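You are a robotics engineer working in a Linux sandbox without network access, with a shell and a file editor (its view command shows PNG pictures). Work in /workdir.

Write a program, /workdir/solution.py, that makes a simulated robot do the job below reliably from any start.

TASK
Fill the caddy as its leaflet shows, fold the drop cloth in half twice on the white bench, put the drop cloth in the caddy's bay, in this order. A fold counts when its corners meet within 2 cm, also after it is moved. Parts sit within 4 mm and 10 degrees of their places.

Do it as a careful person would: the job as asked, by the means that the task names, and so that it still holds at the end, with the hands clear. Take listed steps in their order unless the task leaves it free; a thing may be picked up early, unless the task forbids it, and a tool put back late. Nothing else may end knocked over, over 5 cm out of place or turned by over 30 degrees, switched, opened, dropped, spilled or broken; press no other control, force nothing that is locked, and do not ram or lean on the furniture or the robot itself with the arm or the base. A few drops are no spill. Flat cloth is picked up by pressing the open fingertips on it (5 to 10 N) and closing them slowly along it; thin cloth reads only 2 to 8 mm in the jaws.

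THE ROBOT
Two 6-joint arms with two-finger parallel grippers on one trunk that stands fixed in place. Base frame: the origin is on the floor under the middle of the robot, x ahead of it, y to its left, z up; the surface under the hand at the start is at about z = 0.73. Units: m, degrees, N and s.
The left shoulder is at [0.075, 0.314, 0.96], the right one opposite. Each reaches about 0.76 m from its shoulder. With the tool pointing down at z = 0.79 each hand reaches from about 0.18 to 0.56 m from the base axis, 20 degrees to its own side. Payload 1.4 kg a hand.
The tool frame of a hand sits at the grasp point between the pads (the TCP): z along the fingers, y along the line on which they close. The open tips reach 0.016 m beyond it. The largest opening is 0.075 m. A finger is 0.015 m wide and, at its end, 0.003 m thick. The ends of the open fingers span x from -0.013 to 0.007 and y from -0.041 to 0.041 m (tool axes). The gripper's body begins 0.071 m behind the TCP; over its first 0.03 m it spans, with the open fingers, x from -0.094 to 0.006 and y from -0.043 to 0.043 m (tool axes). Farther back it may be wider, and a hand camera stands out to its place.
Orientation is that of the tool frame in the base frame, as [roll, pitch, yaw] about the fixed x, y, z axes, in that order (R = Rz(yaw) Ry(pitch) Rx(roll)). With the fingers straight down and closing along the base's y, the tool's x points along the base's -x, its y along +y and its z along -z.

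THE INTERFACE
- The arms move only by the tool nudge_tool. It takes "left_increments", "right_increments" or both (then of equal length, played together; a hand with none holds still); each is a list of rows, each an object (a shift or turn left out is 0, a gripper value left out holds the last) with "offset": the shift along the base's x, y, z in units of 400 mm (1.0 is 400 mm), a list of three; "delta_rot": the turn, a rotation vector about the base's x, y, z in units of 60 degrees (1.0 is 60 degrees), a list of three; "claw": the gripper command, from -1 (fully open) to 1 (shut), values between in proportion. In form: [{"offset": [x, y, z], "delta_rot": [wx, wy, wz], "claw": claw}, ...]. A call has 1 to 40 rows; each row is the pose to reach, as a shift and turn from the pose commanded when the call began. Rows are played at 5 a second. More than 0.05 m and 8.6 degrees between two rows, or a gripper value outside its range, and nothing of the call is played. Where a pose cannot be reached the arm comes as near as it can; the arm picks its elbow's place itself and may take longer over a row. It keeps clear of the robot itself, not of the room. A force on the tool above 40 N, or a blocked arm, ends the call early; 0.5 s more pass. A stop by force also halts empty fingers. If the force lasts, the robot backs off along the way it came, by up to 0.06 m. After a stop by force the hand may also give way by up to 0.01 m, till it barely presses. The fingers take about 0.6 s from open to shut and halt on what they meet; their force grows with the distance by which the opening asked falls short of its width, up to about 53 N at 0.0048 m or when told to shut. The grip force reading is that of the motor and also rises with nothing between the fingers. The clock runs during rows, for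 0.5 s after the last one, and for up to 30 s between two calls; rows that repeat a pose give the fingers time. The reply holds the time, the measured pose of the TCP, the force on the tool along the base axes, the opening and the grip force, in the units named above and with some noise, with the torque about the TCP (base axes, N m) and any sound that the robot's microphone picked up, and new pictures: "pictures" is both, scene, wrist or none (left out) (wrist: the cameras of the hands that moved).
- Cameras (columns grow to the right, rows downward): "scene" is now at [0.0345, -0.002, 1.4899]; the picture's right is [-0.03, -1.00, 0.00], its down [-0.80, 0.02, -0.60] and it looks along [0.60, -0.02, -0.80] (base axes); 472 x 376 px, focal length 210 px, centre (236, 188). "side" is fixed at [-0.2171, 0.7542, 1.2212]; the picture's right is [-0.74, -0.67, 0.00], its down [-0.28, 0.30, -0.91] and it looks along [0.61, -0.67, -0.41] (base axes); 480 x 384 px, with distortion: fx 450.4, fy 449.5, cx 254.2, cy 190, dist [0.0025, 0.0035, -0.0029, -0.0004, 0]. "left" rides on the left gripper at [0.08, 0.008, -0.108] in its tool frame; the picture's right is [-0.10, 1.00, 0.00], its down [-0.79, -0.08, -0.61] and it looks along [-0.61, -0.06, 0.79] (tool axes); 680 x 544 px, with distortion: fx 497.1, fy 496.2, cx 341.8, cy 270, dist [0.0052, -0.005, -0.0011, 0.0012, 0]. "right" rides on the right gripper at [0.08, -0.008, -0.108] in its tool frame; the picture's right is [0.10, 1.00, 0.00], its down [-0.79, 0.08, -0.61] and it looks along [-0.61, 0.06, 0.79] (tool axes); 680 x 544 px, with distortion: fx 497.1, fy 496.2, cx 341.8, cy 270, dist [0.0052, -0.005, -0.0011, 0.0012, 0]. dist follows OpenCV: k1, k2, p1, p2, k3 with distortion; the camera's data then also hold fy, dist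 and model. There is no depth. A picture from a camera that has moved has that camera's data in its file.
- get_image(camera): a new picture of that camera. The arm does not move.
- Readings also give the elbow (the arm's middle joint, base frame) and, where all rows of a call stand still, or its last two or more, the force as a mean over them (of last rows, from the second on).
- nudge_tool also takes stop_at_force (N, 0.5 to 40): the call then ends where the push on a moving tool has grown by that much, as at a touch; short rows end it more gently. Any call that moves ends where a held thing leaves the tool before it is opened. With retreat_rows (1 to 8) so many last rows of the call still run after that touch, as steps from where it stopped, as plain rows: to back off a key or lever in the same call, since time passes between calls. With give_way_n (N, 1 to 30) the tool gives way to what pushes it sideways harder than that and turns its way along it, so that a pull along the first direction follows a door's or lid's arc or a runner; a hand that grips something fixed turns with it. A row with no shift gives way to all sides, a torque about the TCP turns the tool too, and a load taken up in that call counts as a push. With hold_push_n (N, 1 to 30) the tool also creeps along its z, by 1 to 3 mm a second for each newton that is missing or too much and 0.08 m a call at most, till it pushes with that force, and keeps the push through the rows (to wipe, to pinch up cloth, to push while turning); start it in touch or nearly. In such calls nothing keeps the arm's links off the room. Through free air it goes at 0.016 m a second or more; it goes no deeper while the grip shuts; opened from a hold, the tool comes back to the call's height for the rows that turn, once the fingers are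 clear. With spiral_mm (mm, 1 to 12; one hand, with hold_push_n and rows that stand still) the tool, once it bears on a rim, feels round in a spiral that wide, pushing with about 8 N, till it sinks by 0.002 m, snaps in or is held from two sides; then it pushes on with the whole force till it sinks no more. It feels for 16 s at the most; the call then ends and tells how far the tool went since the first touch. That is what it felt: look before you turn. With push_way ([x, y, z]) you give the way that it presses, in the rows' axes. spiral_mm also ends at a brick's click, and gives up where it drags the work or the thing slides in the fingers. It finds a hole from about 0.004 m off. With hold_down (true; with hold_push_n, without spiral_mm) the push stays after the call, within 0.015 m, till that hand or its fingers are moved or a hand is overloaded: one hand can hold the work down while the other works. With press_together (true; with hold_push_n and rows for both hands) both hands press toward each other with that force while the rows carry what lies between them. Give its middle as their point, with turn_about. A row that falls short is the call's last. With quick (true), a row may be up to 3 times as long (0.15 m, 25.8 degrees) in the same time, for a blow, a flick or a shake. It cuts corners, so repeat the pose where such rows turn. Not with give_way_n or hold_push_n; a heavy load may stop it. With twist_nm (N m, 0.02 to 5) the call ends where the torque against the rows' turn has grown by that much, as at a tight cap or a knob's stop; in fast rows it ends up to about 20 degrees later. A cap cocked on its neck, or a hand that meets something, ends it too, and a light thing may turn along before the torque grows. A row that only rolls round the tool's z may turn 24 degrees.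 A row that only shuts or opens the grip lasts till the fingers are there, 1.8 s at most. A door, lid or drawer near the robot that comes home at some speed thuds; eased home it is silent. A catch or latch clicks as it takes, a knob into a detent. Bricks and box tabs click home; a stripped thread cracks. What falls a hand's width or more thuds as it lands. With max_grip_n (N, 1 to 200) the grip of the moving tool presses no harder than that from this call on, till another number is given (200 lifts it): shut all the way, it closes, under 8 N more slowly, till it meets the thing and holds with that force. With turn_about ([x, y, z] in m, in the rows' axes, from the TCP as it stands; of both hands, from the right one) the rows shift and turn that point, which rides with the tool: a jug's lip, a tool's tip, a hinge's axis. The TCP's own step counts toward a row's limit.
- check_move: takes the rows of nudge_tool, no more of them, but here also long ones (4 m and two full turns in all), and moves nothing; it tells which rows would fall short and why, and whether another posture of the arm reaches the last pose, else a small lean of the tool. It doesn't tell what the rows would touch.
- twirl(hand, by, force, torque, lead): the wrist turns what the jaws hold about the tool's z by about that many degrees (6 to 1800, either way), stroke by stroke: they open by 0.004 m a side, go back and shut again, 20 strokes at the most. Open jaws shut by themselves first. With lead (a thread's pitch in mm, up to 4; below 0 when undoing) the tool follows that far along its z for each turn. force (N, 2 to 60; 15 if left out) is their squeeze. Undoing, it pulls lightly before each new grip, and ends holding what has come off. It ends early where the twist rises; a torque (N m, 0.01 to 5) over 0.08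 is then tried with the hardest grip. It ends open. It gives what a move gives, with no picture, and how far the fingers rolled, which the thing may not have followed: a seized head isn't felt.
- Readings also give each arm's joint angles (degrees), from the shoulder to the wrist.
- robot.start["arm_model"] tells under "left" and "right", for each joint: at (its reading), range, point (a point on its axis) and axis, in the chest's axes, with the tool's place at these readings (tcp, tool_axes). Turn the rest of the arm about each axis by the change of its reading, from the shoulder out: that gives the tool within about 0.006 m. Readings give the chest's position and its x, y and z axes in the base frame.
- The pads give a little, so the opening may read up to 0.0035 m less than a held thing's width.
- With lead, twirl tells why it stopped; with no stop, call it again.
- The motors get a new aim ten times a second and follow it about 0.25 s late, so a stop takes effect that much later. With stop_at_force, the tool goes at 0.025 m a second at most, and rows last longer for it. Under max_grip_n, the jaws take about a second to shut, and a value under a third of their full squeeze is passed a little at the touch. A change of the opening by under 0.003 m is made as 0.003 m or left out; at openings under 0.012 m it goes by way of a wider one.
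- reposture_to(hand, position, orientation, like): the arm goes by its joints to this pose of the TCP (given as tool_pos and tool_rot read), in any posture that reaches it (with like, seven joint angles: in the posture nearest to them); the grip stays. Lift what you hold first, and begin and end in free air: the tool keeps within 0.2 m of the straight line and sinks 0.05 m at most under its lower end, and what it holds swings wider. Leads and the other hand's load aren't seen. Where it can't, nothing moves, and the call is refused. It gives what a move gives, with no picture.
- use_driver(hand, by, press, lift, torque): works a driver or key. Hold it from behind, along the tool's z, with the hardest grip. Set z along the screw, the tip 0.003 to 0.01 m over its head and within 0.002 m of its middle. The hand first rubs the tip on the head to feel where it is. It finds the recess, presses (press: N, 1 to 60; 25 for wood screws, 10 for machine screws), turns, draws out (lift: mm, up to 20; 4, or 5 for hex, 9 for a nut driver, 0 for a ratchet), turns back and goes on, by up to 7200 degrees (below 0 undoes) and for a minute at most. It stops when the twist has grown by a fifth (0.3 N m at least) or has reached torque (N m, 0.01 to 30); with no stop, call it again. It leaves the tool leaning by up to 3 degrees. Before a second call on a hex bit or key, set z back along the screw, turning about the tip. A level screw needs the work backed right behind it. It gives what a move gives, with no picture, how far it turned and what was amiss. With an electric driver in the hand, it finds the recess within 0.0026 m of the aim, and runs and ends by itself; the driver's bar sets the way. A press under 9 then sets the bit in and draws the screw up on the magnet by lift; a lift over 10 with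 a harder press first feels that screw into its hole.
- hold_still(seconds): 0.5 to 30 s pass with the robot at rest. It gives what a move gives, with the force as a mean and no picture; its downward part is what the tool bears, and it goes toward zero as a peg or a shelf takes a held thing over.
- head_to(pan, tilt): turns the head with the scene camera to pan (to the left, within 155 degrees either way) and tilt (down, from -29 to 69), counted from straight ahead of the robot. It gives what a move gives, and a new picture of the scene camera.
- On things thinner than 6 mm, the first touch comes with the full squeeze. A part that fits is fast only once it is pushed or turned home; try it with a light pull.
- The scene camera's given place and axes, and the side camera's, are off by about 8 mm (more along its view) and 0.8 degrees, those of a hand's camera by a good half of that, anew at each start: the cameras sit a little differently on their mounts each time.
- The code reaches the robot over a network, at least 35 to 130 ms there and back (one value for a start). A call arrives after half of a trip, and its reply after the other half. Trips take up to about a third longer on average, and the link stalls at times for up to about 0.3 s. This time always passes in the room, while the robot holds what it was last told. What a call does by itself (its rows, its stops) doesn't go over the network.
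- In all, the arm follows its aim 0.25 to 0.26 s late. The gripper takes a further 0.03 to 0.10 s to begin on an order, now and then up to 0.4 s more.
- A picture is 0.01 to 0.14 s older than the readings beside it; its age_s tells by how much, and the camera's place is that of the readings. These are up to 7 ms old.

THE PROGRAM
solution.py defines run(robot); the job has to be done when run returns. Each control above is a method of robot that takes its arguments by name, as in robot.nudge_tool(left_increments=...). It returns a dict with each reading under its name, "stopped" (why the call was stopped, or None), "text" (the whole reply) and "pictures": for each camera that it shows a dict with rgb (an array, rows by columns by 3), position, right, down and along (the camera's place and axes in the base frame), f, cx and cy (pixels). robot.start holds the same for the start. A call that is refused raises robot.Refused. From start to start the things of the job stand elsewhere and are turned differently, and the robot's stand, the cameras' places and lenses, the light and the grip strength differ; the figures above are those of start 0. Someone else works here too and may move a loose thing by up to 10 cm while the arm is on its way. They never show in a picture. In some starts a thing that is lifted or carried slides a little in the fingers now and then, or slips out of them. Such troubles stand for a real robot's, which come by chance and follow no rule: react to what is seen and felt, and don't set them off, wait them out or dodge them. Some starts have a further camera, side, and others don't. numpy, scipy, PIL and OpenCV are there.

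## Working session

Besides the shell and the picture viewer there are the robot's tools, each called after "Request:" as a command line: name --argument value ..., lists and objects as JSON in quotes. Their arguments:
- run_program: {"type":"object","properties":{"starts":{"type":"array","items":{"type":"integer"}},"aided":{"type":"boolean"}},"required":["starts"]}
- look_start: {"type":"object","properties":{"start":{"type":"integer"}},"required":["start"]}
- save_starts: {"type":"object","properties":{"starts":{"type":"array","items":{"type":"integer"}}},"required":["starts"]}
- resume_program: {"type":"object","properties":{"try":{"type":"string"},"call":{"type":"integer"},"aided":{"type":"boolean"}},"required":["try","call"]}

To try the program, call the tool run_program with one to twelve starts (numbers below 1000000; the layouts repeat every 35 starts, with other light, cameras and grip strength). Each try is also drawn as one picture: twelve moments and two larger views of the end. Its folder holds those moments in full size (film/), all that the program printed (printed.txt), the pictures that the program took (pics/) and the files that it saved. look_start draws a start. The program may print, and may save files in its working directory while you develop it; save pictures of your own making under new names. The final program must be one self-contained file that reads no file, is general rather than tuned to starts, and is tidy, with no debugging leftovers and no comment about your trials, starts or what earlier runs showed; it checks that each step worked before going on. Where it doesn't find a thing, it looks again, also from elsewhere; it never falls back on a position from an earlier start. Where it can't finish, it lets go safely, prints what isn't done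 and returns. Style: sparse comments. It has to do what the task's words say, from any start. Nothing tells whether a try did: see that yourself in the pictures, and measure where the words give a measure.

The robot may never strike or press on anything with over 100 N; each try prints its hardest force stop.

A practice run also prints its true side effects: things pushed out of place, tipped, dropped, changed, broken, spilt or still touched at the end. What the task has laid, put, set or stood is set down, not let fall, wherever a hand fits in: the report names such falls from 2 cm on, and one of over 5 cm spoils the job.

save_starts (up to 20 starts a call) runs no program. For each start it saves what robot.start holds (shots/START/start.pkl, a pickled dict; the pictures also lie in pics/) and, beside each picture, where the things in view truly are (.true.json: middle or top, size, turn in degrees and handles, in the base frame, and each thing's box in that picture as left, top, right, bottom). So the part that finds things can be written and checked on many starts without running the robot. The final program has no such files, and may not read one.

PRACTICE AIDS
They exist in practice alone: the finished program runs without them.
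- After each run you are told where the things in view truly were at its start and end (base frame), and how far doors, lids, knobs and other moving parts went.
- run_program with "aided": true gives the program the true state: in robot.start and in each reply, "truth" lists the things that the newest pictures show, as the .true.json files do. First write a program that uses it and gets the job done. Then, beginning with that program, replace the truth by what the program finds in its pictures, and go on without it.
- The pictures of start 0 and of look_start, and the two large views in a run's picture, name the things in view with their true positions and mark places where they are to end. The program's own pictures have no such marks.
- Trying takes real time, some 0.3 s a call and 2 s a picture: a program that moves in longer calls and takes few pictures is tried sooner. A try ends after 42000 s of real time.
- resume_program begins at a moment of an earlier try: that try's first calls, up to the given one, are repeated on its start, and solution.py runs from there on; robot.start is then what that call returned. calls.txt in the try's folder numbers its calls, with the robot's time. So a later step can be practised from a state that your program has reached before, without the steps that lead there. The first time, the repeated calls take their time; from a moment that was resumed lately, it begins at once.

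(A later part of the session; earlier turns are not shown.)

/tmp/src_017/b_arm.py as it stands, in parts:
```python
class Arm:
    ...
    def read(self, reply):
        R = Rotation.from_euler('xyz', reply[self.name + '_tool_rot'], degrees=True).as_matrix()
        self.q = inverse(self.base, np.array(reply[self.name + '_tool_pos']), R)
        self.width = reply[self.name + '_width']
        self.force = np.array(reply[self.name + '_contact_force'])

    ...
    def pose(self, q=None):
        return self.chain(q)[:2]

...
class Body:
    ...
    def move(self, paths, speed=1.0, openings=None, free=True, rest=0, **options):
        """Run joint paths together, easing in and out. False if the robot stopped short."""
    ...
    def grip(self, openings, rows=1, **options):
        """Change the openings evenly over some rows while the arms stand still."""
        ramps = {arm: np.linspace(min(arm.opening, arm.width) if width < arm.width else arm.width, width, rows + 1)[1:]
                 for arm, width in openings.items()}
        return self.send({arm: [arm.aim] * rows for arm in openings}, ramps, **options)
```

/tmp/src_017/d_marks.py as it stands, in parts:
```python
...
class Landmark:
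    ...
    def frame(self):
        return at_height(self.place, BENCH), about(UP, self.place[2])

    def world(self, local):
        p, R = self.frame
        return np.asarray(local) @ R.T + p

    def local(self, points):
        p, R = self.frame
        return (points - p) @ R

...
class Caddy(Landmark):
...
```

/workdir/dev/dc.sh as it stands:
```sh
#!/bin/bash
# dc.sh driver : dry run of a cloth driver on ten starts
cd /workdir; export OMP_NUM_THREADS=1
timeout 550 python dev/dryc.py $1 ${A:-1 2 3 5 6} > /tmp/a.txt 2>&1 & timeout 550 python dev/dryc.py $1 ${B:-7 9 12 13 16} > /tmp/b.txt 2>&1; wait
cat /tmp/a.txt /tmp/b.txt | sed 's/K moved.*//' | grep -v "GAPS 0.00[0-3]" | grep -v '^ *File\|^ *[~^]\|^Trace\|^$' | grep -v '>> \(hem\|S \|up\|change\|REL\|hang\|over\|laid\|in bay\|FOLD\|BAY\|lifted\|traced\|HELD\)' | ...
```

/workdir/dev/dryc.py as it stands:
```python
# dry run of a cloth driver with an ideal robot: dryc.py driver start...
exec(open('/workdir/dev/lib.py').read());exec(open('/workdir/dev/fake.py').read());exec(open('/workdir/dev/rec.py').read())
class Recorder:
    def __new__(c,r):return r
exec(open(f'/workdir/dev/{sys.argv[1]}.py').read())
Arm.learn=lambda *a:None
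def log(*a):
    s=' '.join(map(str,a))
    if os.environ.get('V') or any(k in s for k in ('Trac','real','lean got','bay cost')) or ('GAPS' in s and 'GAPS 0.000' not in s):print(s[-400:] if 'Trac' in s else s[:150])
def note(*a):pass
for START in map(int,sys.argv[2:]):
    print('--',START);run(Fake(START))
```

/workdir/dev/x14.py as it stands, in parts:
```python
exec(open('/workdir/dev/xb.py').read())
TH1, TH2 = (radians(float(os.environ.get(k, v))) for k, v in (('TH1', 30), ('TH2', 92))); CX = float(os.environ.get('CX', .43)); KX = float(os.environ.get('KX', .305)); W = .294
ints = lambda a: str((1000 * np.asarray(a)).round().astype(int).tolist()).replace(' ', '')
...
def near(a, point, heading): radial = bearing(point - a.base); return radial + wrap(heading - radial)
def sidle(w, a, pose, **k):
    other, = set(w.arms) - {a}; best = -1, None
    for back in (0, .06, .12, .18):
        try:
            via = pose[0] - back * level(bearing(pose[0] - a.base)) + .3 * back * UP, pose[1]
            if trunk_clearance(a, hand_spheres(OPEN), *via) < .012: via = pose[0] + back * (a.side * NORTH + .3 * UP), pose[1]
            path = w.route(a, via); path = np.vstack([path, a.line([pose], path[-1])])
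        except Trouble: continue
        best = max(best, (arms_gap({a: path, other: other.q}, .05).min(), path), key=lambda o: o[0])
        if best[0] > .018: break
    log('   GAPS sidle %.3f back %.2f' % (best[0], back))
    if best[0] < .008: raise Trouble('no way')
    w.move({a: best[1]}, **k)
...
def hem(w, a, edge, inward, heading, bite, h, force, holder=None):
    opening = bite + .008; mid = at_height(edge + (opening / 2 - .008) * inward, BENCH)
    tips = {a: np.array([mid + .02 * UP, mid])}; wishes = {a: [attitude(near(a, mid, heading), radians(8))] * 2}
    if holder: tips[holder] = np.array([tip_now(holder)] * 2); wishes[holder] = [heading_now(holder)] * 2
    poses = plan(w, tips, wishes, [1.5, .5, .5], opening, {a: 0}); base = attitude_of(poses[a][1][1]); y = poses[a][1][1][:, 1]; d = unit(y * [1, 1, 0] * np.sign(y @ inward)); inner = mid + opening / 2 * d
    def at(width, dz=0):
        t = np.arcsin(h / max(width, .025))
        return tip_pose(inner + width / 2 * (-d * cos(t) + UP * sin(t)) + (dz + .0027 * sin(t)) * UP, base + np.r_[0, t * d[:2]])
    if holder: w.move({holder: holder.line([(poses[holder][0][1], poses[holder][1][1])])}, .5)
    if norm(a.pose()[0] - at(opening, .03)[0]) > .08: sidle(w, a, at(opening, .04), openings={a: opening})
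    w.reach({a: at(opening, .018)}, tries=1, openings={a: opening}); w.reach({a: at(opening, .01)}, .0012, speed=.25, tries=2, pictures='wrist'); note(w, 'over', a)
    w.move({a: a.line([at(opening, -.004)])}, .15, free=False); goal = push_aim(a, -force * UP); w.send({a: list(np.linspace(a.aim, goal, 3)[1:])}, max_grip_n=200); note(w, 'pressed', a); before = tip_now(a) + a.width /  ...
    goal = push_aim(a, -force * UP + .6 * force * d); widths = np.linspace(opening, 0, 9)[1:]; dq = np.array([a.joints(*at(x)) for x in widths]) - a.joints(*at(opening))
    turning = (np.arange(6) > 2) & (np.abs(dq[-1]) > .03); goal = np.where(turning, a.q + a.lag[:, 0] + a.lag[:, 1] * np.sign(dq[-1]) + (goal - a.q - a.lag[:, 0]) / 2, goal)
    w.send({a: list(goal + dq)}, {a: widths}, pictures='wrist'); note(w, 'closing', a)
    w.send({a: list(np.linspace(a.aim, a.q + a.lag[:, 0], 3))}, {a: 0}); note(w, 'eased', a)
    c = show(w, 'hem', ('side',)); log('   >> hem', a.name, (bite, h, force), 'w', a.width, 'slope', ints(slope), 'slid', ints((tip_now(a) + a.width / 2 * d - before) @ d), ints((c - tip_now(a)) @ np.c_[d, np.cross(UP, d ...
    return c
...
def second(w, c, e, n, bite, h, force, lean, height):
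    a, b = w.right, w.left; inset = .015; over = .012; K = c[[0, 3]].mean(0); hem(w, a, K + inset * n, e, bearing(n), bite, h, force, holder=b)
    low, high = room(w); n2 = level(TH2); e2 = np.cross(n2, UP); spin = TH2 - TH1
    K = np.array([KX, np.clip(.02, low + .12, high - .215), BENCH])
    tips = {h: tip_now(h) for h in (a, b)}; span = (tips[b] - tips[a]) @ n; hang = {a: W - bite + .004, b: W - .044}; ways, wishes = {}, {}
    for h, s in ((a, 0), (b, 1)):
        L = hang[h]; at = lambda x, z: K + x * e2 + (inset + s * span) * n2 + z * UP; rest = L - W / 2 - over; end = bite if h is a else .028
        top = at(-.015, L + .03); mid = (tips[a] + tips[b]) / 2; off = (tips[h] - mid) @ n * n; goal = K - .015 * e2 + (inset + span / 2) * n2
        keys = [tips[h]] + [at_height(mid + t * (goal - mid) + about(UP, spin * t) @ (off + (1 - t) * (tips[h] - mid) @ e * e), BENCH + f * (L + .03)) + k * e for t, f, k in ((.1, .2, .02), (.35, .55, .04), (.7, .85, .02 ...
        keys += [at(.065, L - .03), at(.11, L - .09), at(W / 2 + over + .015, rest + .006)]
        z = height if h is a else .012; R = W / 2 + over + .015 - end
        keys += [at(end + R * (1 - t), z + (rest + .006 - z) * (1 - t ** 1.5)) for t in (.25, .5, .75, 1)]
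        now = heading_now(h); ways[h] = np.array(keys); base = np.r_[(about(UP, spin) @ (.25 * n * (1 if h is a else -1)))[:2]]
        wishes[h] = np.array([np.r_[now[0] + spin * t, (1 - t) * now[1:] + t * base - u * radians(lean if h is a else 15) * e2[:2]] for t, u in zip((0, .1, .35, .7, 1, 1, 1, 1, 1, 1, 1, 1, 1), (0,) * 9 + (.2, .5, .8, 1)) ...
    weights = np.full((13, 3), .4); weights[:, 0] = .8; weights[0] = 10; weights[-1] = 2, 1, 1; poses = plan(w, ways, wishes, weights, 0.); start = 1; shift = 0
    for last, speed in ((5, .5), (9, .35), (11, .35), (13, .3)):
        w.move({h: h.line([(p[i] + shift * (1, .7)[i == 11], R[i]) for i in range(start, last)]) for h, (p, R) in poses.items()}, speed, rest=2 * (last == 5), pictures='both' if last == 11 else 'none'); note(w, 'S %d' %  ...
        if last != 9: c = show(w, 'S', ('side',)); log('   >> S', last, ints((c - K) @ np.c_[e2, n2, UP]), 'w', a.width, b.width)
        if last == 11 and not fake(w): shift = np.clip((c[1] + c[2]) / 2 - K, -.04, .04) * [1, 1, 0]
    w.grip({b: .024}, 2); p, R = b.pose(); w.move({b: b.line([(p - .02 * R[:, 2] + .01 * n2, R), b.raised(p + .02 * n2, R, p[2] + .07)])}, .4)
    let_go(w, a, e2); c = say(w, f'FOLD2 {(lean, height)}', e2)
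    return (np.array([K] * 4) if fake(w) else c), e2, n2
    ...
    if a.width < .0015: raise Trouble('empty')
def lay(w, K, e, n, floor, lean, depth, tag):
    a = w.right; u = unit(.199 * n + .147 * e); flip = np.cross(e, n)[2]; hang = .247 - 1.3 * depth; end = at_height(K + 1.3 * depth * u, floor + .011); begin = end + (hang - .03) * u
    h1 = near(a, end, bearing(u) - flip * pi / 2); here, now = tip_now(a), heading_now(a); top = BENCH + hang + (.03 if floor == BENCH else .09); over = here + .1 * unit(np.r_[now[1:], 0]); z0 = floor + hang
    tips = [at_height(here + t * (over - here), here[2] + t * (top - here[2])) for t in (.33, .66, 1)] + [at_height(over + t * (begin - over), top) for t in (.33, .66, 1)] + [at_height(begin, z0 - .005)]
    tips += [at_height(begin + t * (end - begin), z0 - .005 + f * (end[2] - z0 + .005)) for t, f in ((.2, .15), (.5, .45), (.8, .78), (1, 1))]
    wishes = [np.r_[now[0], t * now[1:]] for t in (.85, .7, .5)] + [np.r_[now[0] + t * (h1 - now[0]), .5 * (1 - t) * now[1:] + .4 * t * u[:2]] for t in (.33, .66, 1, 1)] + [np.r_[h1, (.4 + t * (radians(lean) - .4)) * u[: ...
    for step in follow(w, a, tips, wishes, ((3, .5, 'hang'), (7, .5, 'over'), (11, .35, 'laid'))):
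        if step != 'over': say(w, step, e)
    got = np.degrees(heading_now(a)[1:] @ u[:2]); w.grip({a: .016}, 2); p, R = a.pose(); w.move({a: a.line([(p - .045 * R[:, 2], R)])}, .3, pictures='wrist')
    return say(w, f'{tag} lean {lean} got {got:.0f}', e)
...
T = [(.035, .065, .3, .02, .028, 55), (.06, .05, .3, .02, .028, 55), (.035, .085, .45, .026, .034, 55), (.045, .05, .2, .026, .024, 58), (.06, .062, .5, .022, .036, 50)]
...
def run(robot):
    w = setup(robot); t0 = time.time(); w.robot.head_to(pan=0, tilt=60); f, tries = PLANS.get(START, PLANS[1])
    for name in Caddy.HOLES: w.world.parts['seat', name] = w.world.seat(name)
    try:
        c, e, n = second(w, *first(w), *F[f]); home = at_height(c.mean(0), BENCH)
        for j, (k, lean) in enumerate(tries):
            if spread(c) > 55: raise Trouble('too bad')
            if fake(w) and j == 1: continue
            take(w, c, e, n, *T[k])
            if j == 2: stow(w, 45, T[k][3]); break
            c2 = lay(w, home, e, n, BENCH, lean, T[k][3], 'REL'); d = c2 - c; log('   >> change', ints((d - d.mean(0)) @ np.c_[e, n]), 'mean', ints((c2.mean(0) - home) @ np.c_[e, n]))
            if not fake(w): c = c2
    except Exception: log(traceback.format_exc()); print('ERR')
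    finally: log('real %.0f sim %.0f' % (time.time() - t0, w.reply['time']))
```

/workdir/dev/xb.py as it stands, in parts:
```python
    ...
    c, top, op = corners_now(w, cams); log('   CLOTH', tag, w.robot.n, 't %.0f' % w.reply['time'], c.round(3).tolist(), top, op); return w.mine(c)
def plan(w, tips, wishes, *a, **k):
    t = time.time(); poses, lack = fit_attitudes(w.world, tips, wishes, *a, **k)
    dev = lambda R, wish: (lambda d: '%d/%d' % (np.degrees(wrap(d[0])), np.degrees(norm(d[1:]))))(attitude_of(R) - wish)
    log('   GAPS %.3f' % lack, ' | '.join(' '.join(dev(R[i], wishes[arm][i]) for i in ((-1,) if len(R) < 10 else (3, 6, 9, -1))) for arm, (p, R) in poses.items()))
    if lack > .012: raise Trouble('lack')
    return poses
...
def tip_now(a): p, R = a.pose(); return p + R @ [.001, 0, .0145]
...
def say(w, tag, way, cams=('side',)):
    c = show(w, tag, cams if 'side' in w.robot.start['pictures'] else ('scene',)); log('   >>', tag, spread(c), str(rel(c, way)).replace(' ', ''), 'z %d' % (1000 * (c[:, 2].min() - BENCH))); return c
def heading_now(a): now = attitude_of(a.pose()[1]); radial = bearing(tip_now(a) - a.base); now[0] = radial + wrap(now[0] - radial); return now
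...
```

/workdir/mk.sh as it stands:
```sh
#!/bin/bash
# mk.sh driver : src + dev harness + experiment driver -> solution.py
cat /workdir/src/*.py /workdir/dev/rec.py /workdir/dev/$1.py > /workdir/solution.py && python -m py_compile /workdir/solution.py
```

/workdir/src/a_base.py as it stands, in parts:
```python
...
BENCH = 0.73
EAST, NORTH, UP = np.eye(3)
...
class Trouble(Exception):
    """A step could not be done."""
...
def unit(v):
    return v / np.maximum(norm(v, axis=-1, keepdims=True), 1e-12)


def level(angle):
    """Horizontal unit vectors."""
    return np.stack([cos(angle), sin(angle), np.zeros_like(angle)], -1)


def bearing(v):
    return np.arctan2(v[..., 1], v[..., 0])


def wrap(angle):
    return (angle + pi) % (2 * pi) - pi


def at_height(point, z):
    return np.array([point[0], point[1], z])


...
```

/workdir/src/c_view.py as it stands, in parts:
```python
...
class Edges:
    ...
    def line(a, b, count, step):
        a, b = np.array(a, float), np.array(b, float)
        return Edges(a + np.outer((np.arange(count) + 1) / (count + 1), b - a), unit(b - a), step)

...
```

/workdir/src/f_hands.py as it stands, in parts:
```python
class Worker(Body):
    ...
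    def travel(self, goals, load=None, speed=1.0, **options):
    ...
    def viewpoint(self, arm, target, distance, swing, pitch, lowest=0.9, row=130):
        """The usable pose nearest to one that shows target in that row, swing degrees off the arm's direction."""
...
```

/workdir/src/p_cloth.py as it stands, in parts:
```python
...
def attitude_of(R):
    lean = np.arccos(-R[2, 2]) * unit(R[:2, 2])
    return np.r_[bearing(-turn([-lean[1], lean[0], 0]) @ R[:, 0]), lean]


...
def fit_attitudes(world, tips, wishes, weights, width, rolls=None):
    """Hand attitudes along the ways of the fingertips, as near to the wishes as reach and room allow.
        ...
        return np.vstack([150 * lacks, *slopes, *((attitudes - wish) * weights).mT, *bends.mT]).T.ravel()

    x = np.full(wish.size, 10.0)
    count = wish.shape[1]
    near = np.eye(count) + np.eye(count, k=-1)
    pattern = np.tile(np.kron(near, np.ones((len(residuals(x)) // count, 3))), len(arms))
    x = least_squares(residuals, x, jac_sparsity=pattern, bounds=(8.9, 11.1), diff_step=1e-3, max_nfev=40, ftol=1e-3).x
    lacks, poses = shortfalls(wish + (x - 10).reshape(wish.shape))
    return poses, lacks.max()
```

```bash
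cd /workdir; python - <<'E'
s=open('dev/x14.py').read()
s=s.replace("tips = {a: np.array([mid + .02 * UP, mid])}","tips = {a: np.array([mid + .04 * UP, mid])}")
s=s.replace("wishes[holder] = [heading_now(holder)] * 2","wishes[holder] = [heading_now(holder) - np.r_[0, .25 * level(heading)[:2]]] * 2")
s=s.replace("(poses[holder][0][1], poses[holder][1][1])","(poses[holder][0][0], poses[holder][1][0])")
s=s.replace("for back in (0, .06, .12, .18):","for back in (0, .09, .18, .24):")
a=s.index("def lay(");b=s.index("F = [")
s=s[:a]+'''def lay_plan(w, K, e, n, floor, lean, depth):
    a = w.right; u = unit(.199 * n + .147 * e); flip = np.cross(e, n)[2]; hang = .247 - 1.3 * depth; end = at_height(K + 1.3 * depth * u, floor + .011); begin = end + (hang - .03) * u
    h1 = near(a, end, bearing(u) - flip * pi / 2); here, now = tip_now(a), heading_now(a); top = BENCH + hang + (.03 if floor == BENCH else .09); over = here + .1 * unit(np.r_[now[1:], 0]); z0 = floor + hang
    tips = [here] + [at_height(here + t * (over - here), here[2] + t * (top - here[2])) for t in (.33, .66, 1)] + [at_height(over + t * (begin - over), top) for t in (.33, .66, 1)] + [at_height(begin, z0 - .005)]
    tips += [at_height(begin + t * (end - begin), z0 - .005 + f * (end[2] - z0 + .005)) for t, f in ((.2, .15), (.5, .45), (.8, .78), (1, 1))] + [end - .02 * u + .035 * UP]
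    wishes = [now] + [np.r_[now[0], t * now[1:]] for t in (.85, .7, .5)] + [np.r_[now[0] + t * (h1 - now[0]), .5 * (1 - t) * now[1:] + .4 * t * u[:2]] for t in (.33, .66, 1, 1)] + [np.r_[h1, (.4 + t * (radians(lean) - .4)) * u[:2]] for t in (0, .3, .7, 1, 1)]
    weights = np.full((13, 3), .4); weights[:, 0] = 1; weights[0] = 10; weights[11] = 1.5, 1, 1; t0 = time.time()
    poses, lack = fit_attitudes(w.world, {a: np.array(tips)}, {a: np.array(wishes)}, weights, .01); p, R = poses[a]; d = attitude_of(R[11]) - wishes[11]; d[0] = wrap(d[0])
    log('   GAPS lay %.3f flip %d dev' % (lack, round(flip)), np.degrees(d).round(), '%.1fs' % (time.time() - t0)); return 100 * lack + abs(d[0]) + norm(d[1:]), p, R, u, e
def lay(w, cost, p, R, u, e, tag):
    a = w.right; first = 1
    if cost > 3: raise Trouble('no lay')
    for last, speed, step in ((3, .5, 'hang'), (7, .5, 'over'), (11, .35, 'laid')):
        w.move({a: a.line(list(zip(p[first:last + 1], R[first:last + 1])))}, speed, rest=2 * (step == 'hang'), pictures='both' if step != 'over' else 'none'); first = last + 1; note(w, step, a)
        if step != 'over': say(w, step, e)
    got = np.degrees(heading_now(a)[1:] @ u[:2]); w.grip({a: .016}, 2); q, S = a.pose(); w.move({a: a.line([(q - .02 * S[:, 2], S), (p[12], R[12])])}, .3, pictures='wrist')
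    return say(w, f'{tag} got {got:.0f}', e)
def stow(w, lean, depth):
    a = w.right; cad = w.world.caddy; ex, ey = cad.frame[1].T[:2]; bay = cad.world([0, .055, 0])
    options = [lay_plan(w, bay - .062 * e - .088 * n, e, n, BENCH + Caddy.FLOOR, lean, depth) for e in (ex, -ex) for n in (ey, -ey)]
    best = min(options, key=lambda o: o[0]); log('   >> bay cost', [round(o[0], 2) for o in options])
    c = lay(w, *best, 'BAY'); log('   >> in bay', ints(cad.local(c) - [0, .055, 0]))
    w.travel({a: w.viewpoint(a, bay, .36, 0, 0, lowest=.88)}, pictures='wrist')
'''+s[b:]
s=s.replace("c2 = lay(w, home, e, n, BENCH, lean, T[k][3], 'REL')","c2 = lay(w, *lay_plan(w, home, e, n, BENCH, lean, T[k][3]), f'REL lean {lean}')")
open('dev/x14.py','w').write(s)
E
time A="1 2 3 5 7" B="8 12 13 15 16" dev/dc.sh x14 | sed 's/GAPS sidle 0.3[0-9]* back 0.00;//g; s/np.float64//g; s/GAPS//g'
```

```text
-- 1;  sidle 0.020 back 0.18;   sidle 0.070 back 0.00;  lay 0.001 flip 1 dev [-2. -2. 1.] 0.3s;   sidle 0.066 back 0.00;  lay 0.001 flip 1 dev [ 4. -14. 1.] 0.8s;  lay 0.001 flip -1 dev [-2. 20. 12.] 0.5s;  lay 0.085 flip -1 dev [32. 36. 19.] 0.3s;  lay 0.001 flip 1 dev [ 10. 28. -25.] 0.3s; >> bay cost [(0.4), (0.53), (9.77), (0.93)];real 12 sim 199;
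-- 2;  sidle 0.015 back 0.24;   sidle 0.067 back 0.00;  lay 0.001 flip 1 dev [-1. 1. 1.] 0.3s;   sidle 0.062 back 0.00;  lay 0.001 flip 1 dev [ 2. -15. -1.] 0.2s;  lay 0.001 flip -1 dev [-36. 38. 31.] 0.5s;  lay 0.001 flip -1 dev [-45. 0. -24.] 0.5s;  lay 0.001 flip 1 dev [ 36. 54. -14.] 0.3s; >> bay cost [(0.4), (1.59), (1.34), (1.73)];real 14 sim 200;
-- 3;  0.021 0/0 | -5/4;Trouble: lack;ERR;real 3 sim 36;
-- 5;  sidle 0.030 back 0.00;  sidle 0.409 back 0.00;  sidle 0.055 back 0.00;  lay 0.001 flip 1 dev [-1. 2. 2.] 0.2s;  sidle 0.415 back 0.00;  sidle 0.067 back 0.00;  lay 0.002 flip 1 dev [-12. 24. 11.] 0.3s;  lay 0.004 flip -1 dev [ 16. 16. -19.] 0.5s;  lay 0.001 flip -1 dev [-11. -24. 25.] 0.8s;  lay 0.001 flip 1 dev [ 2. -4. -11.] 0.2s; >> bay cost [(0.9), (1.12), (0.94), (0.29)];real 9 sim 199;
-- 7;  0.010 0/0 | 8/24;  sidle 0.058 back 0.00;  0.009 0/1 0/0 0/0 0/0 | -1/3 -1/5 -3/9 0/9;   sidle 0.058 back 0.00;  lay 0.001 flip 1 dev [-1. -2. 1.] 0.2s;   sidle 0.054 back 0.00;  lay 0.001 flip 1 dev [20. -7. 18.] 0.2s;  lay 0.001 flip -1 dev [-17. 31. 14.] 0.3s;  lay 0.031 flip -1 dev [-16. 15. -12.] 0.1s;  lay 0.001 flip 1 dev [ 17. 28. -23.] 0.2s; >> bay cost [(0.8), (0.99), (3.72), (1.04)];real 8 sim 203;
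-- 8;  sidle 0.030 back 0.09;   0.006 1/11 | 0/5;  sidle 0.062 back 0.00;  lay 0.001 flip 1 dev [-0. 0. 0.] 0.2s;   sidle 0.065 back 0.00;  lay 0.001 flip 1 dev [27. -6. 22.] 0.2s;  lay 0.001 flip -1 dev [-25. 32. 27.] 0.6s;  lay 0.026 flip -1 dev [-12. 12. -12.] 0.2s;  lay 0.001 flip 1 dev [ 22. 28. -25.] 0.3s; >> bay cost [(1.01), (1.29), (3.08), (1.16)];real 6 sim 202;
-- 12;  sidle 0.026 back 0.00;   sidle 0.072 back 0.00;  lay 0.001 flip 1 dev [-2. -2. 3.] 0.3s;   sidle 0.068 back 0.00;  lay 0.001 flip 1 dev [15. -8. 17.] 0.6s;  lay 0.001 flip -1 dev [-37. 41. -1.] 0.4s;  lay 0.029 flip -1 dev [-21. 15. -11.] 0.2s;  lay 0.001 flip 1 dev [ 33. 36. -35.] 0.2s; >> bay cost [(0.7), (1.46), (3.55), (1.57)];real 12 sim 200;
-- 13;  sidle 0.009 back 0.24;  sidle 0.421 back 0.00;  0.008 0/10 | -1/8;  sidle 0.050 back 0.00;  lay 0.001 flip 1 dev [-0. 0. 0.] 0.5s;  sidle 0.421 back 0.00;  sidle 0.059 back 0.00;  lay 0.004 flip 1 dev [-24. 5. 20.] 0.3s;  lay 0.001 flip -1 dev [ 2. 22. -9.] 0.4s;  lay 0.030 flip -1 dev [ -6. -13. -7.] 0.6s;  lay 0.001 flip 1 dev [ 1. 3. -13.] 0.3s; >> bay cost [(1.2), (0.52), (3.38), (0.31)];real 11 sim 200;
-- 15;  sidle 0.023 back 0.00;   0.009 2/23 | 0/0;  sidle 0.066 back 0.00;  lay 0.001 flip 1 dev [-2. -2. 2.] 0.2s;   sidle 0.056 back 0.00;  lay 0.001 flip 1 dev [ 2. 1. -15.] 0.2s;  lay 0.001 flip -1 dev [-2. -3. 11.] 0.2s;  lay 0.001 flip -1 dev [ -2. 27. -24.] 0.4s;  lay 0.007 flip 1 dev [-25. -6. 14.] 0.2s; >> bay cost [(0.39), (0.34), (0.76), (1.38)];real 9 sim 204;
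-- 16;  sidle 0.015 back 0.24;   sidle 0.084 back 0.00;  lay 0.001 flip 1 dev [-0. 1. 1.] 0.2s;   0.010 1/22 | 0/0;  sidle 0.079 back 0.00;  lay 0.001 flip 1 dev [ 6. 26. -23.] 0.2s;  lay 0.002 flip -1 dev [-25. -10. -17.] 0.3s;  lay 0.001 flip -1 dev [-11. 35. 16.] 0.2s;  lay 0.001 flip 1 dev [18. -3. 18.] 0.1s; >> bay cost [(0.81), (0.93), (0.94), (0.73)];real 10 sim 204;
real	0m50.027s
user	1m34.346s
sys	0m0.414s
```

```bash
cd /workdir; python - <<'E'
s=open('src/p_cloth.py').read()
s=s.replace("    return poses, lacks.max()","    if lacks.max() > 0.004: log('   GAPS which', np.unravel_index(lacks.argmax(), lacks.shape), lacks.shape)  #D\n    return poses, lacks.max()")
open('src/p_cloth.py','w').write(s)
E
OMP_NUM_THREADS=1 V=1 python dev/dryc.py x14 3 7 2>&1 | grep "GAPS\|^--\|Troub" | sed 's/np.int64//g' | head -24
```

```text
-- 3
   GAPS 0.000 2/3 | 0/0
   GAPS 0.001 -2/8 1/4 11/9 33/37 | 0/3 0/4 2/12 7/39
   GAPS which ((16), (0)) (17, 2)
   GAPS 0.021 0/0 | -5/4
Trouble: lack
-- 7
   GAPS 0.000 2/15 | 0/0
   GAPS 0.000 0/0 0/1 3/3 11/7 | 0/1 0/2 3/6 6/39
   GAPS which ((16), (0)) (17, 2)
   GAPS 0.010 0/0 | 8/24
   GAPS sidle 0.058 back 0.00
   GAPS which ((16), (0)) (17, 13)
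   GAPS 0.009 0/1 0/0 0/0 0/0 | -1/3 -1/5 -3/9 0/9
   GAPS 0.000 0/0
   GAPS sidle 0.361 back 0.00
   GAPS 0.001 -10/17 | 0/0
   GAPS sidle 0.058 back 0.00
   GAPS lay 0.001 flip 1 dev [-1. -2.  1.] 0.2s
   GAPS 0.000 0/0
   GAPS sidle 0.363 back 0.00
   GAPS 0.001 -2/11 | 0/0
   GAPS sidle 0.054 back 0.00
   GAPS lay 0.001 flip 1 dev [20. -7. 18.] 0.2s
```

```bash
cd /workdir; python - <<'E'
s=open('dev/xb.py').read()
s=s.replace("def plan(w, tips, wishes, *a, **k):","def plan(w, tips, wishes, *a, most=.014, **k):").replace("if lack > .012: raise","if lack > most: raise")
open('dev/xb.py','w').write(s)
s=open('dev/x14.py').read()
s=s.replace("opening, {a: 0}); base","opening, {a: 0}, most=.025); base").replace("tips[holder] = np.array([tip_now(holder)] * 2)","tips[holder] = np.array([tip_now(holder) + .006 * UP] * 2)")
s=s.replace("poses = plan(w, ways, wishes, weights, 0.); start","poses = plan(w, ways, wishes, weights, 0., most=.025); start").replace("if best[0] < .008: raise","if best[0] < .005: raise")
open('dev/x14.py','w').write(s)
E
A="3 13" B="16 10" dev/dc.sh x14 | sed 's/GAPS sidle 0.3[0-9]* back 0.00;//g; s/np.float64//g; s/GAPS//g; s/lay 0[^;]*;//g;s/np.int64//g'; ./mk.sh x14
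```

```text
-- 3;  sidle 0.014 back 0.24;   which ((8), (0)) (17, 4);  0.004 9/15 | 0/0;  sidle 0.120 back 0.09;     sidle 0.092 back 0.00;         >> bay cost [(0.57), (0.69), (0.99), (1.01)];real 10 sim 198;
-- 13;  sidle 0.018 back 0.00;  sidle 0.421 back 0.00;  which ((8), (0)) (17, 4);  0.008 0/10 | -1/8;  sidle 0.050 back 0.00;    sidle 0.421 back 0.00;  sidle 0.059 back 0.00;  which ((7), (11)) (8, 13);      which ((7), (11)) (8, 13);     >> bay cost [(1.2), (0.52), (3.38), (0.31)];real 9 sim 200;
-- 16;  which ((16), (1)) (17, 2);  0.020 0/6 | 9/11;  sidle 0.021 back 0.09;  which ((16), (0)) (17, 13);  0.006 0/4 0/3 0/1 0/0 | 0/3 0/9 1/18 0/8;   sidle 0.084 back 0.00;     which ((7), (1)) (17, 4);  0.010 1/22 | 0/0;  sidle 0.079 back 0.00;         >> bay cost [(0.81), (0.93), (0.94), (0.73)];real 10 sim 204;
-- 10;  which ((8), (12)) (17, 13);  0.006 0/3 0/8 -5/22 -21/57 | 0/2 1/4 5/14 10/47;  which ((16), (0)) (17, 2);  0.008 8/6 | -18/13;  sidle 0.021 back 0.18;  which ((16), (0)) (17, 13);  0.018 0/3 0/1 0/0 0/0 | 0/1 0/0 0/0 0/0;   0.004 2/11 | 1/6;  sidle 0.053 back 0.00;     sidle 0.048 back 0.00;         >> bay cost [(0.95), (0.89), (1.02), (0.82)];real 10 sim 201;
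```

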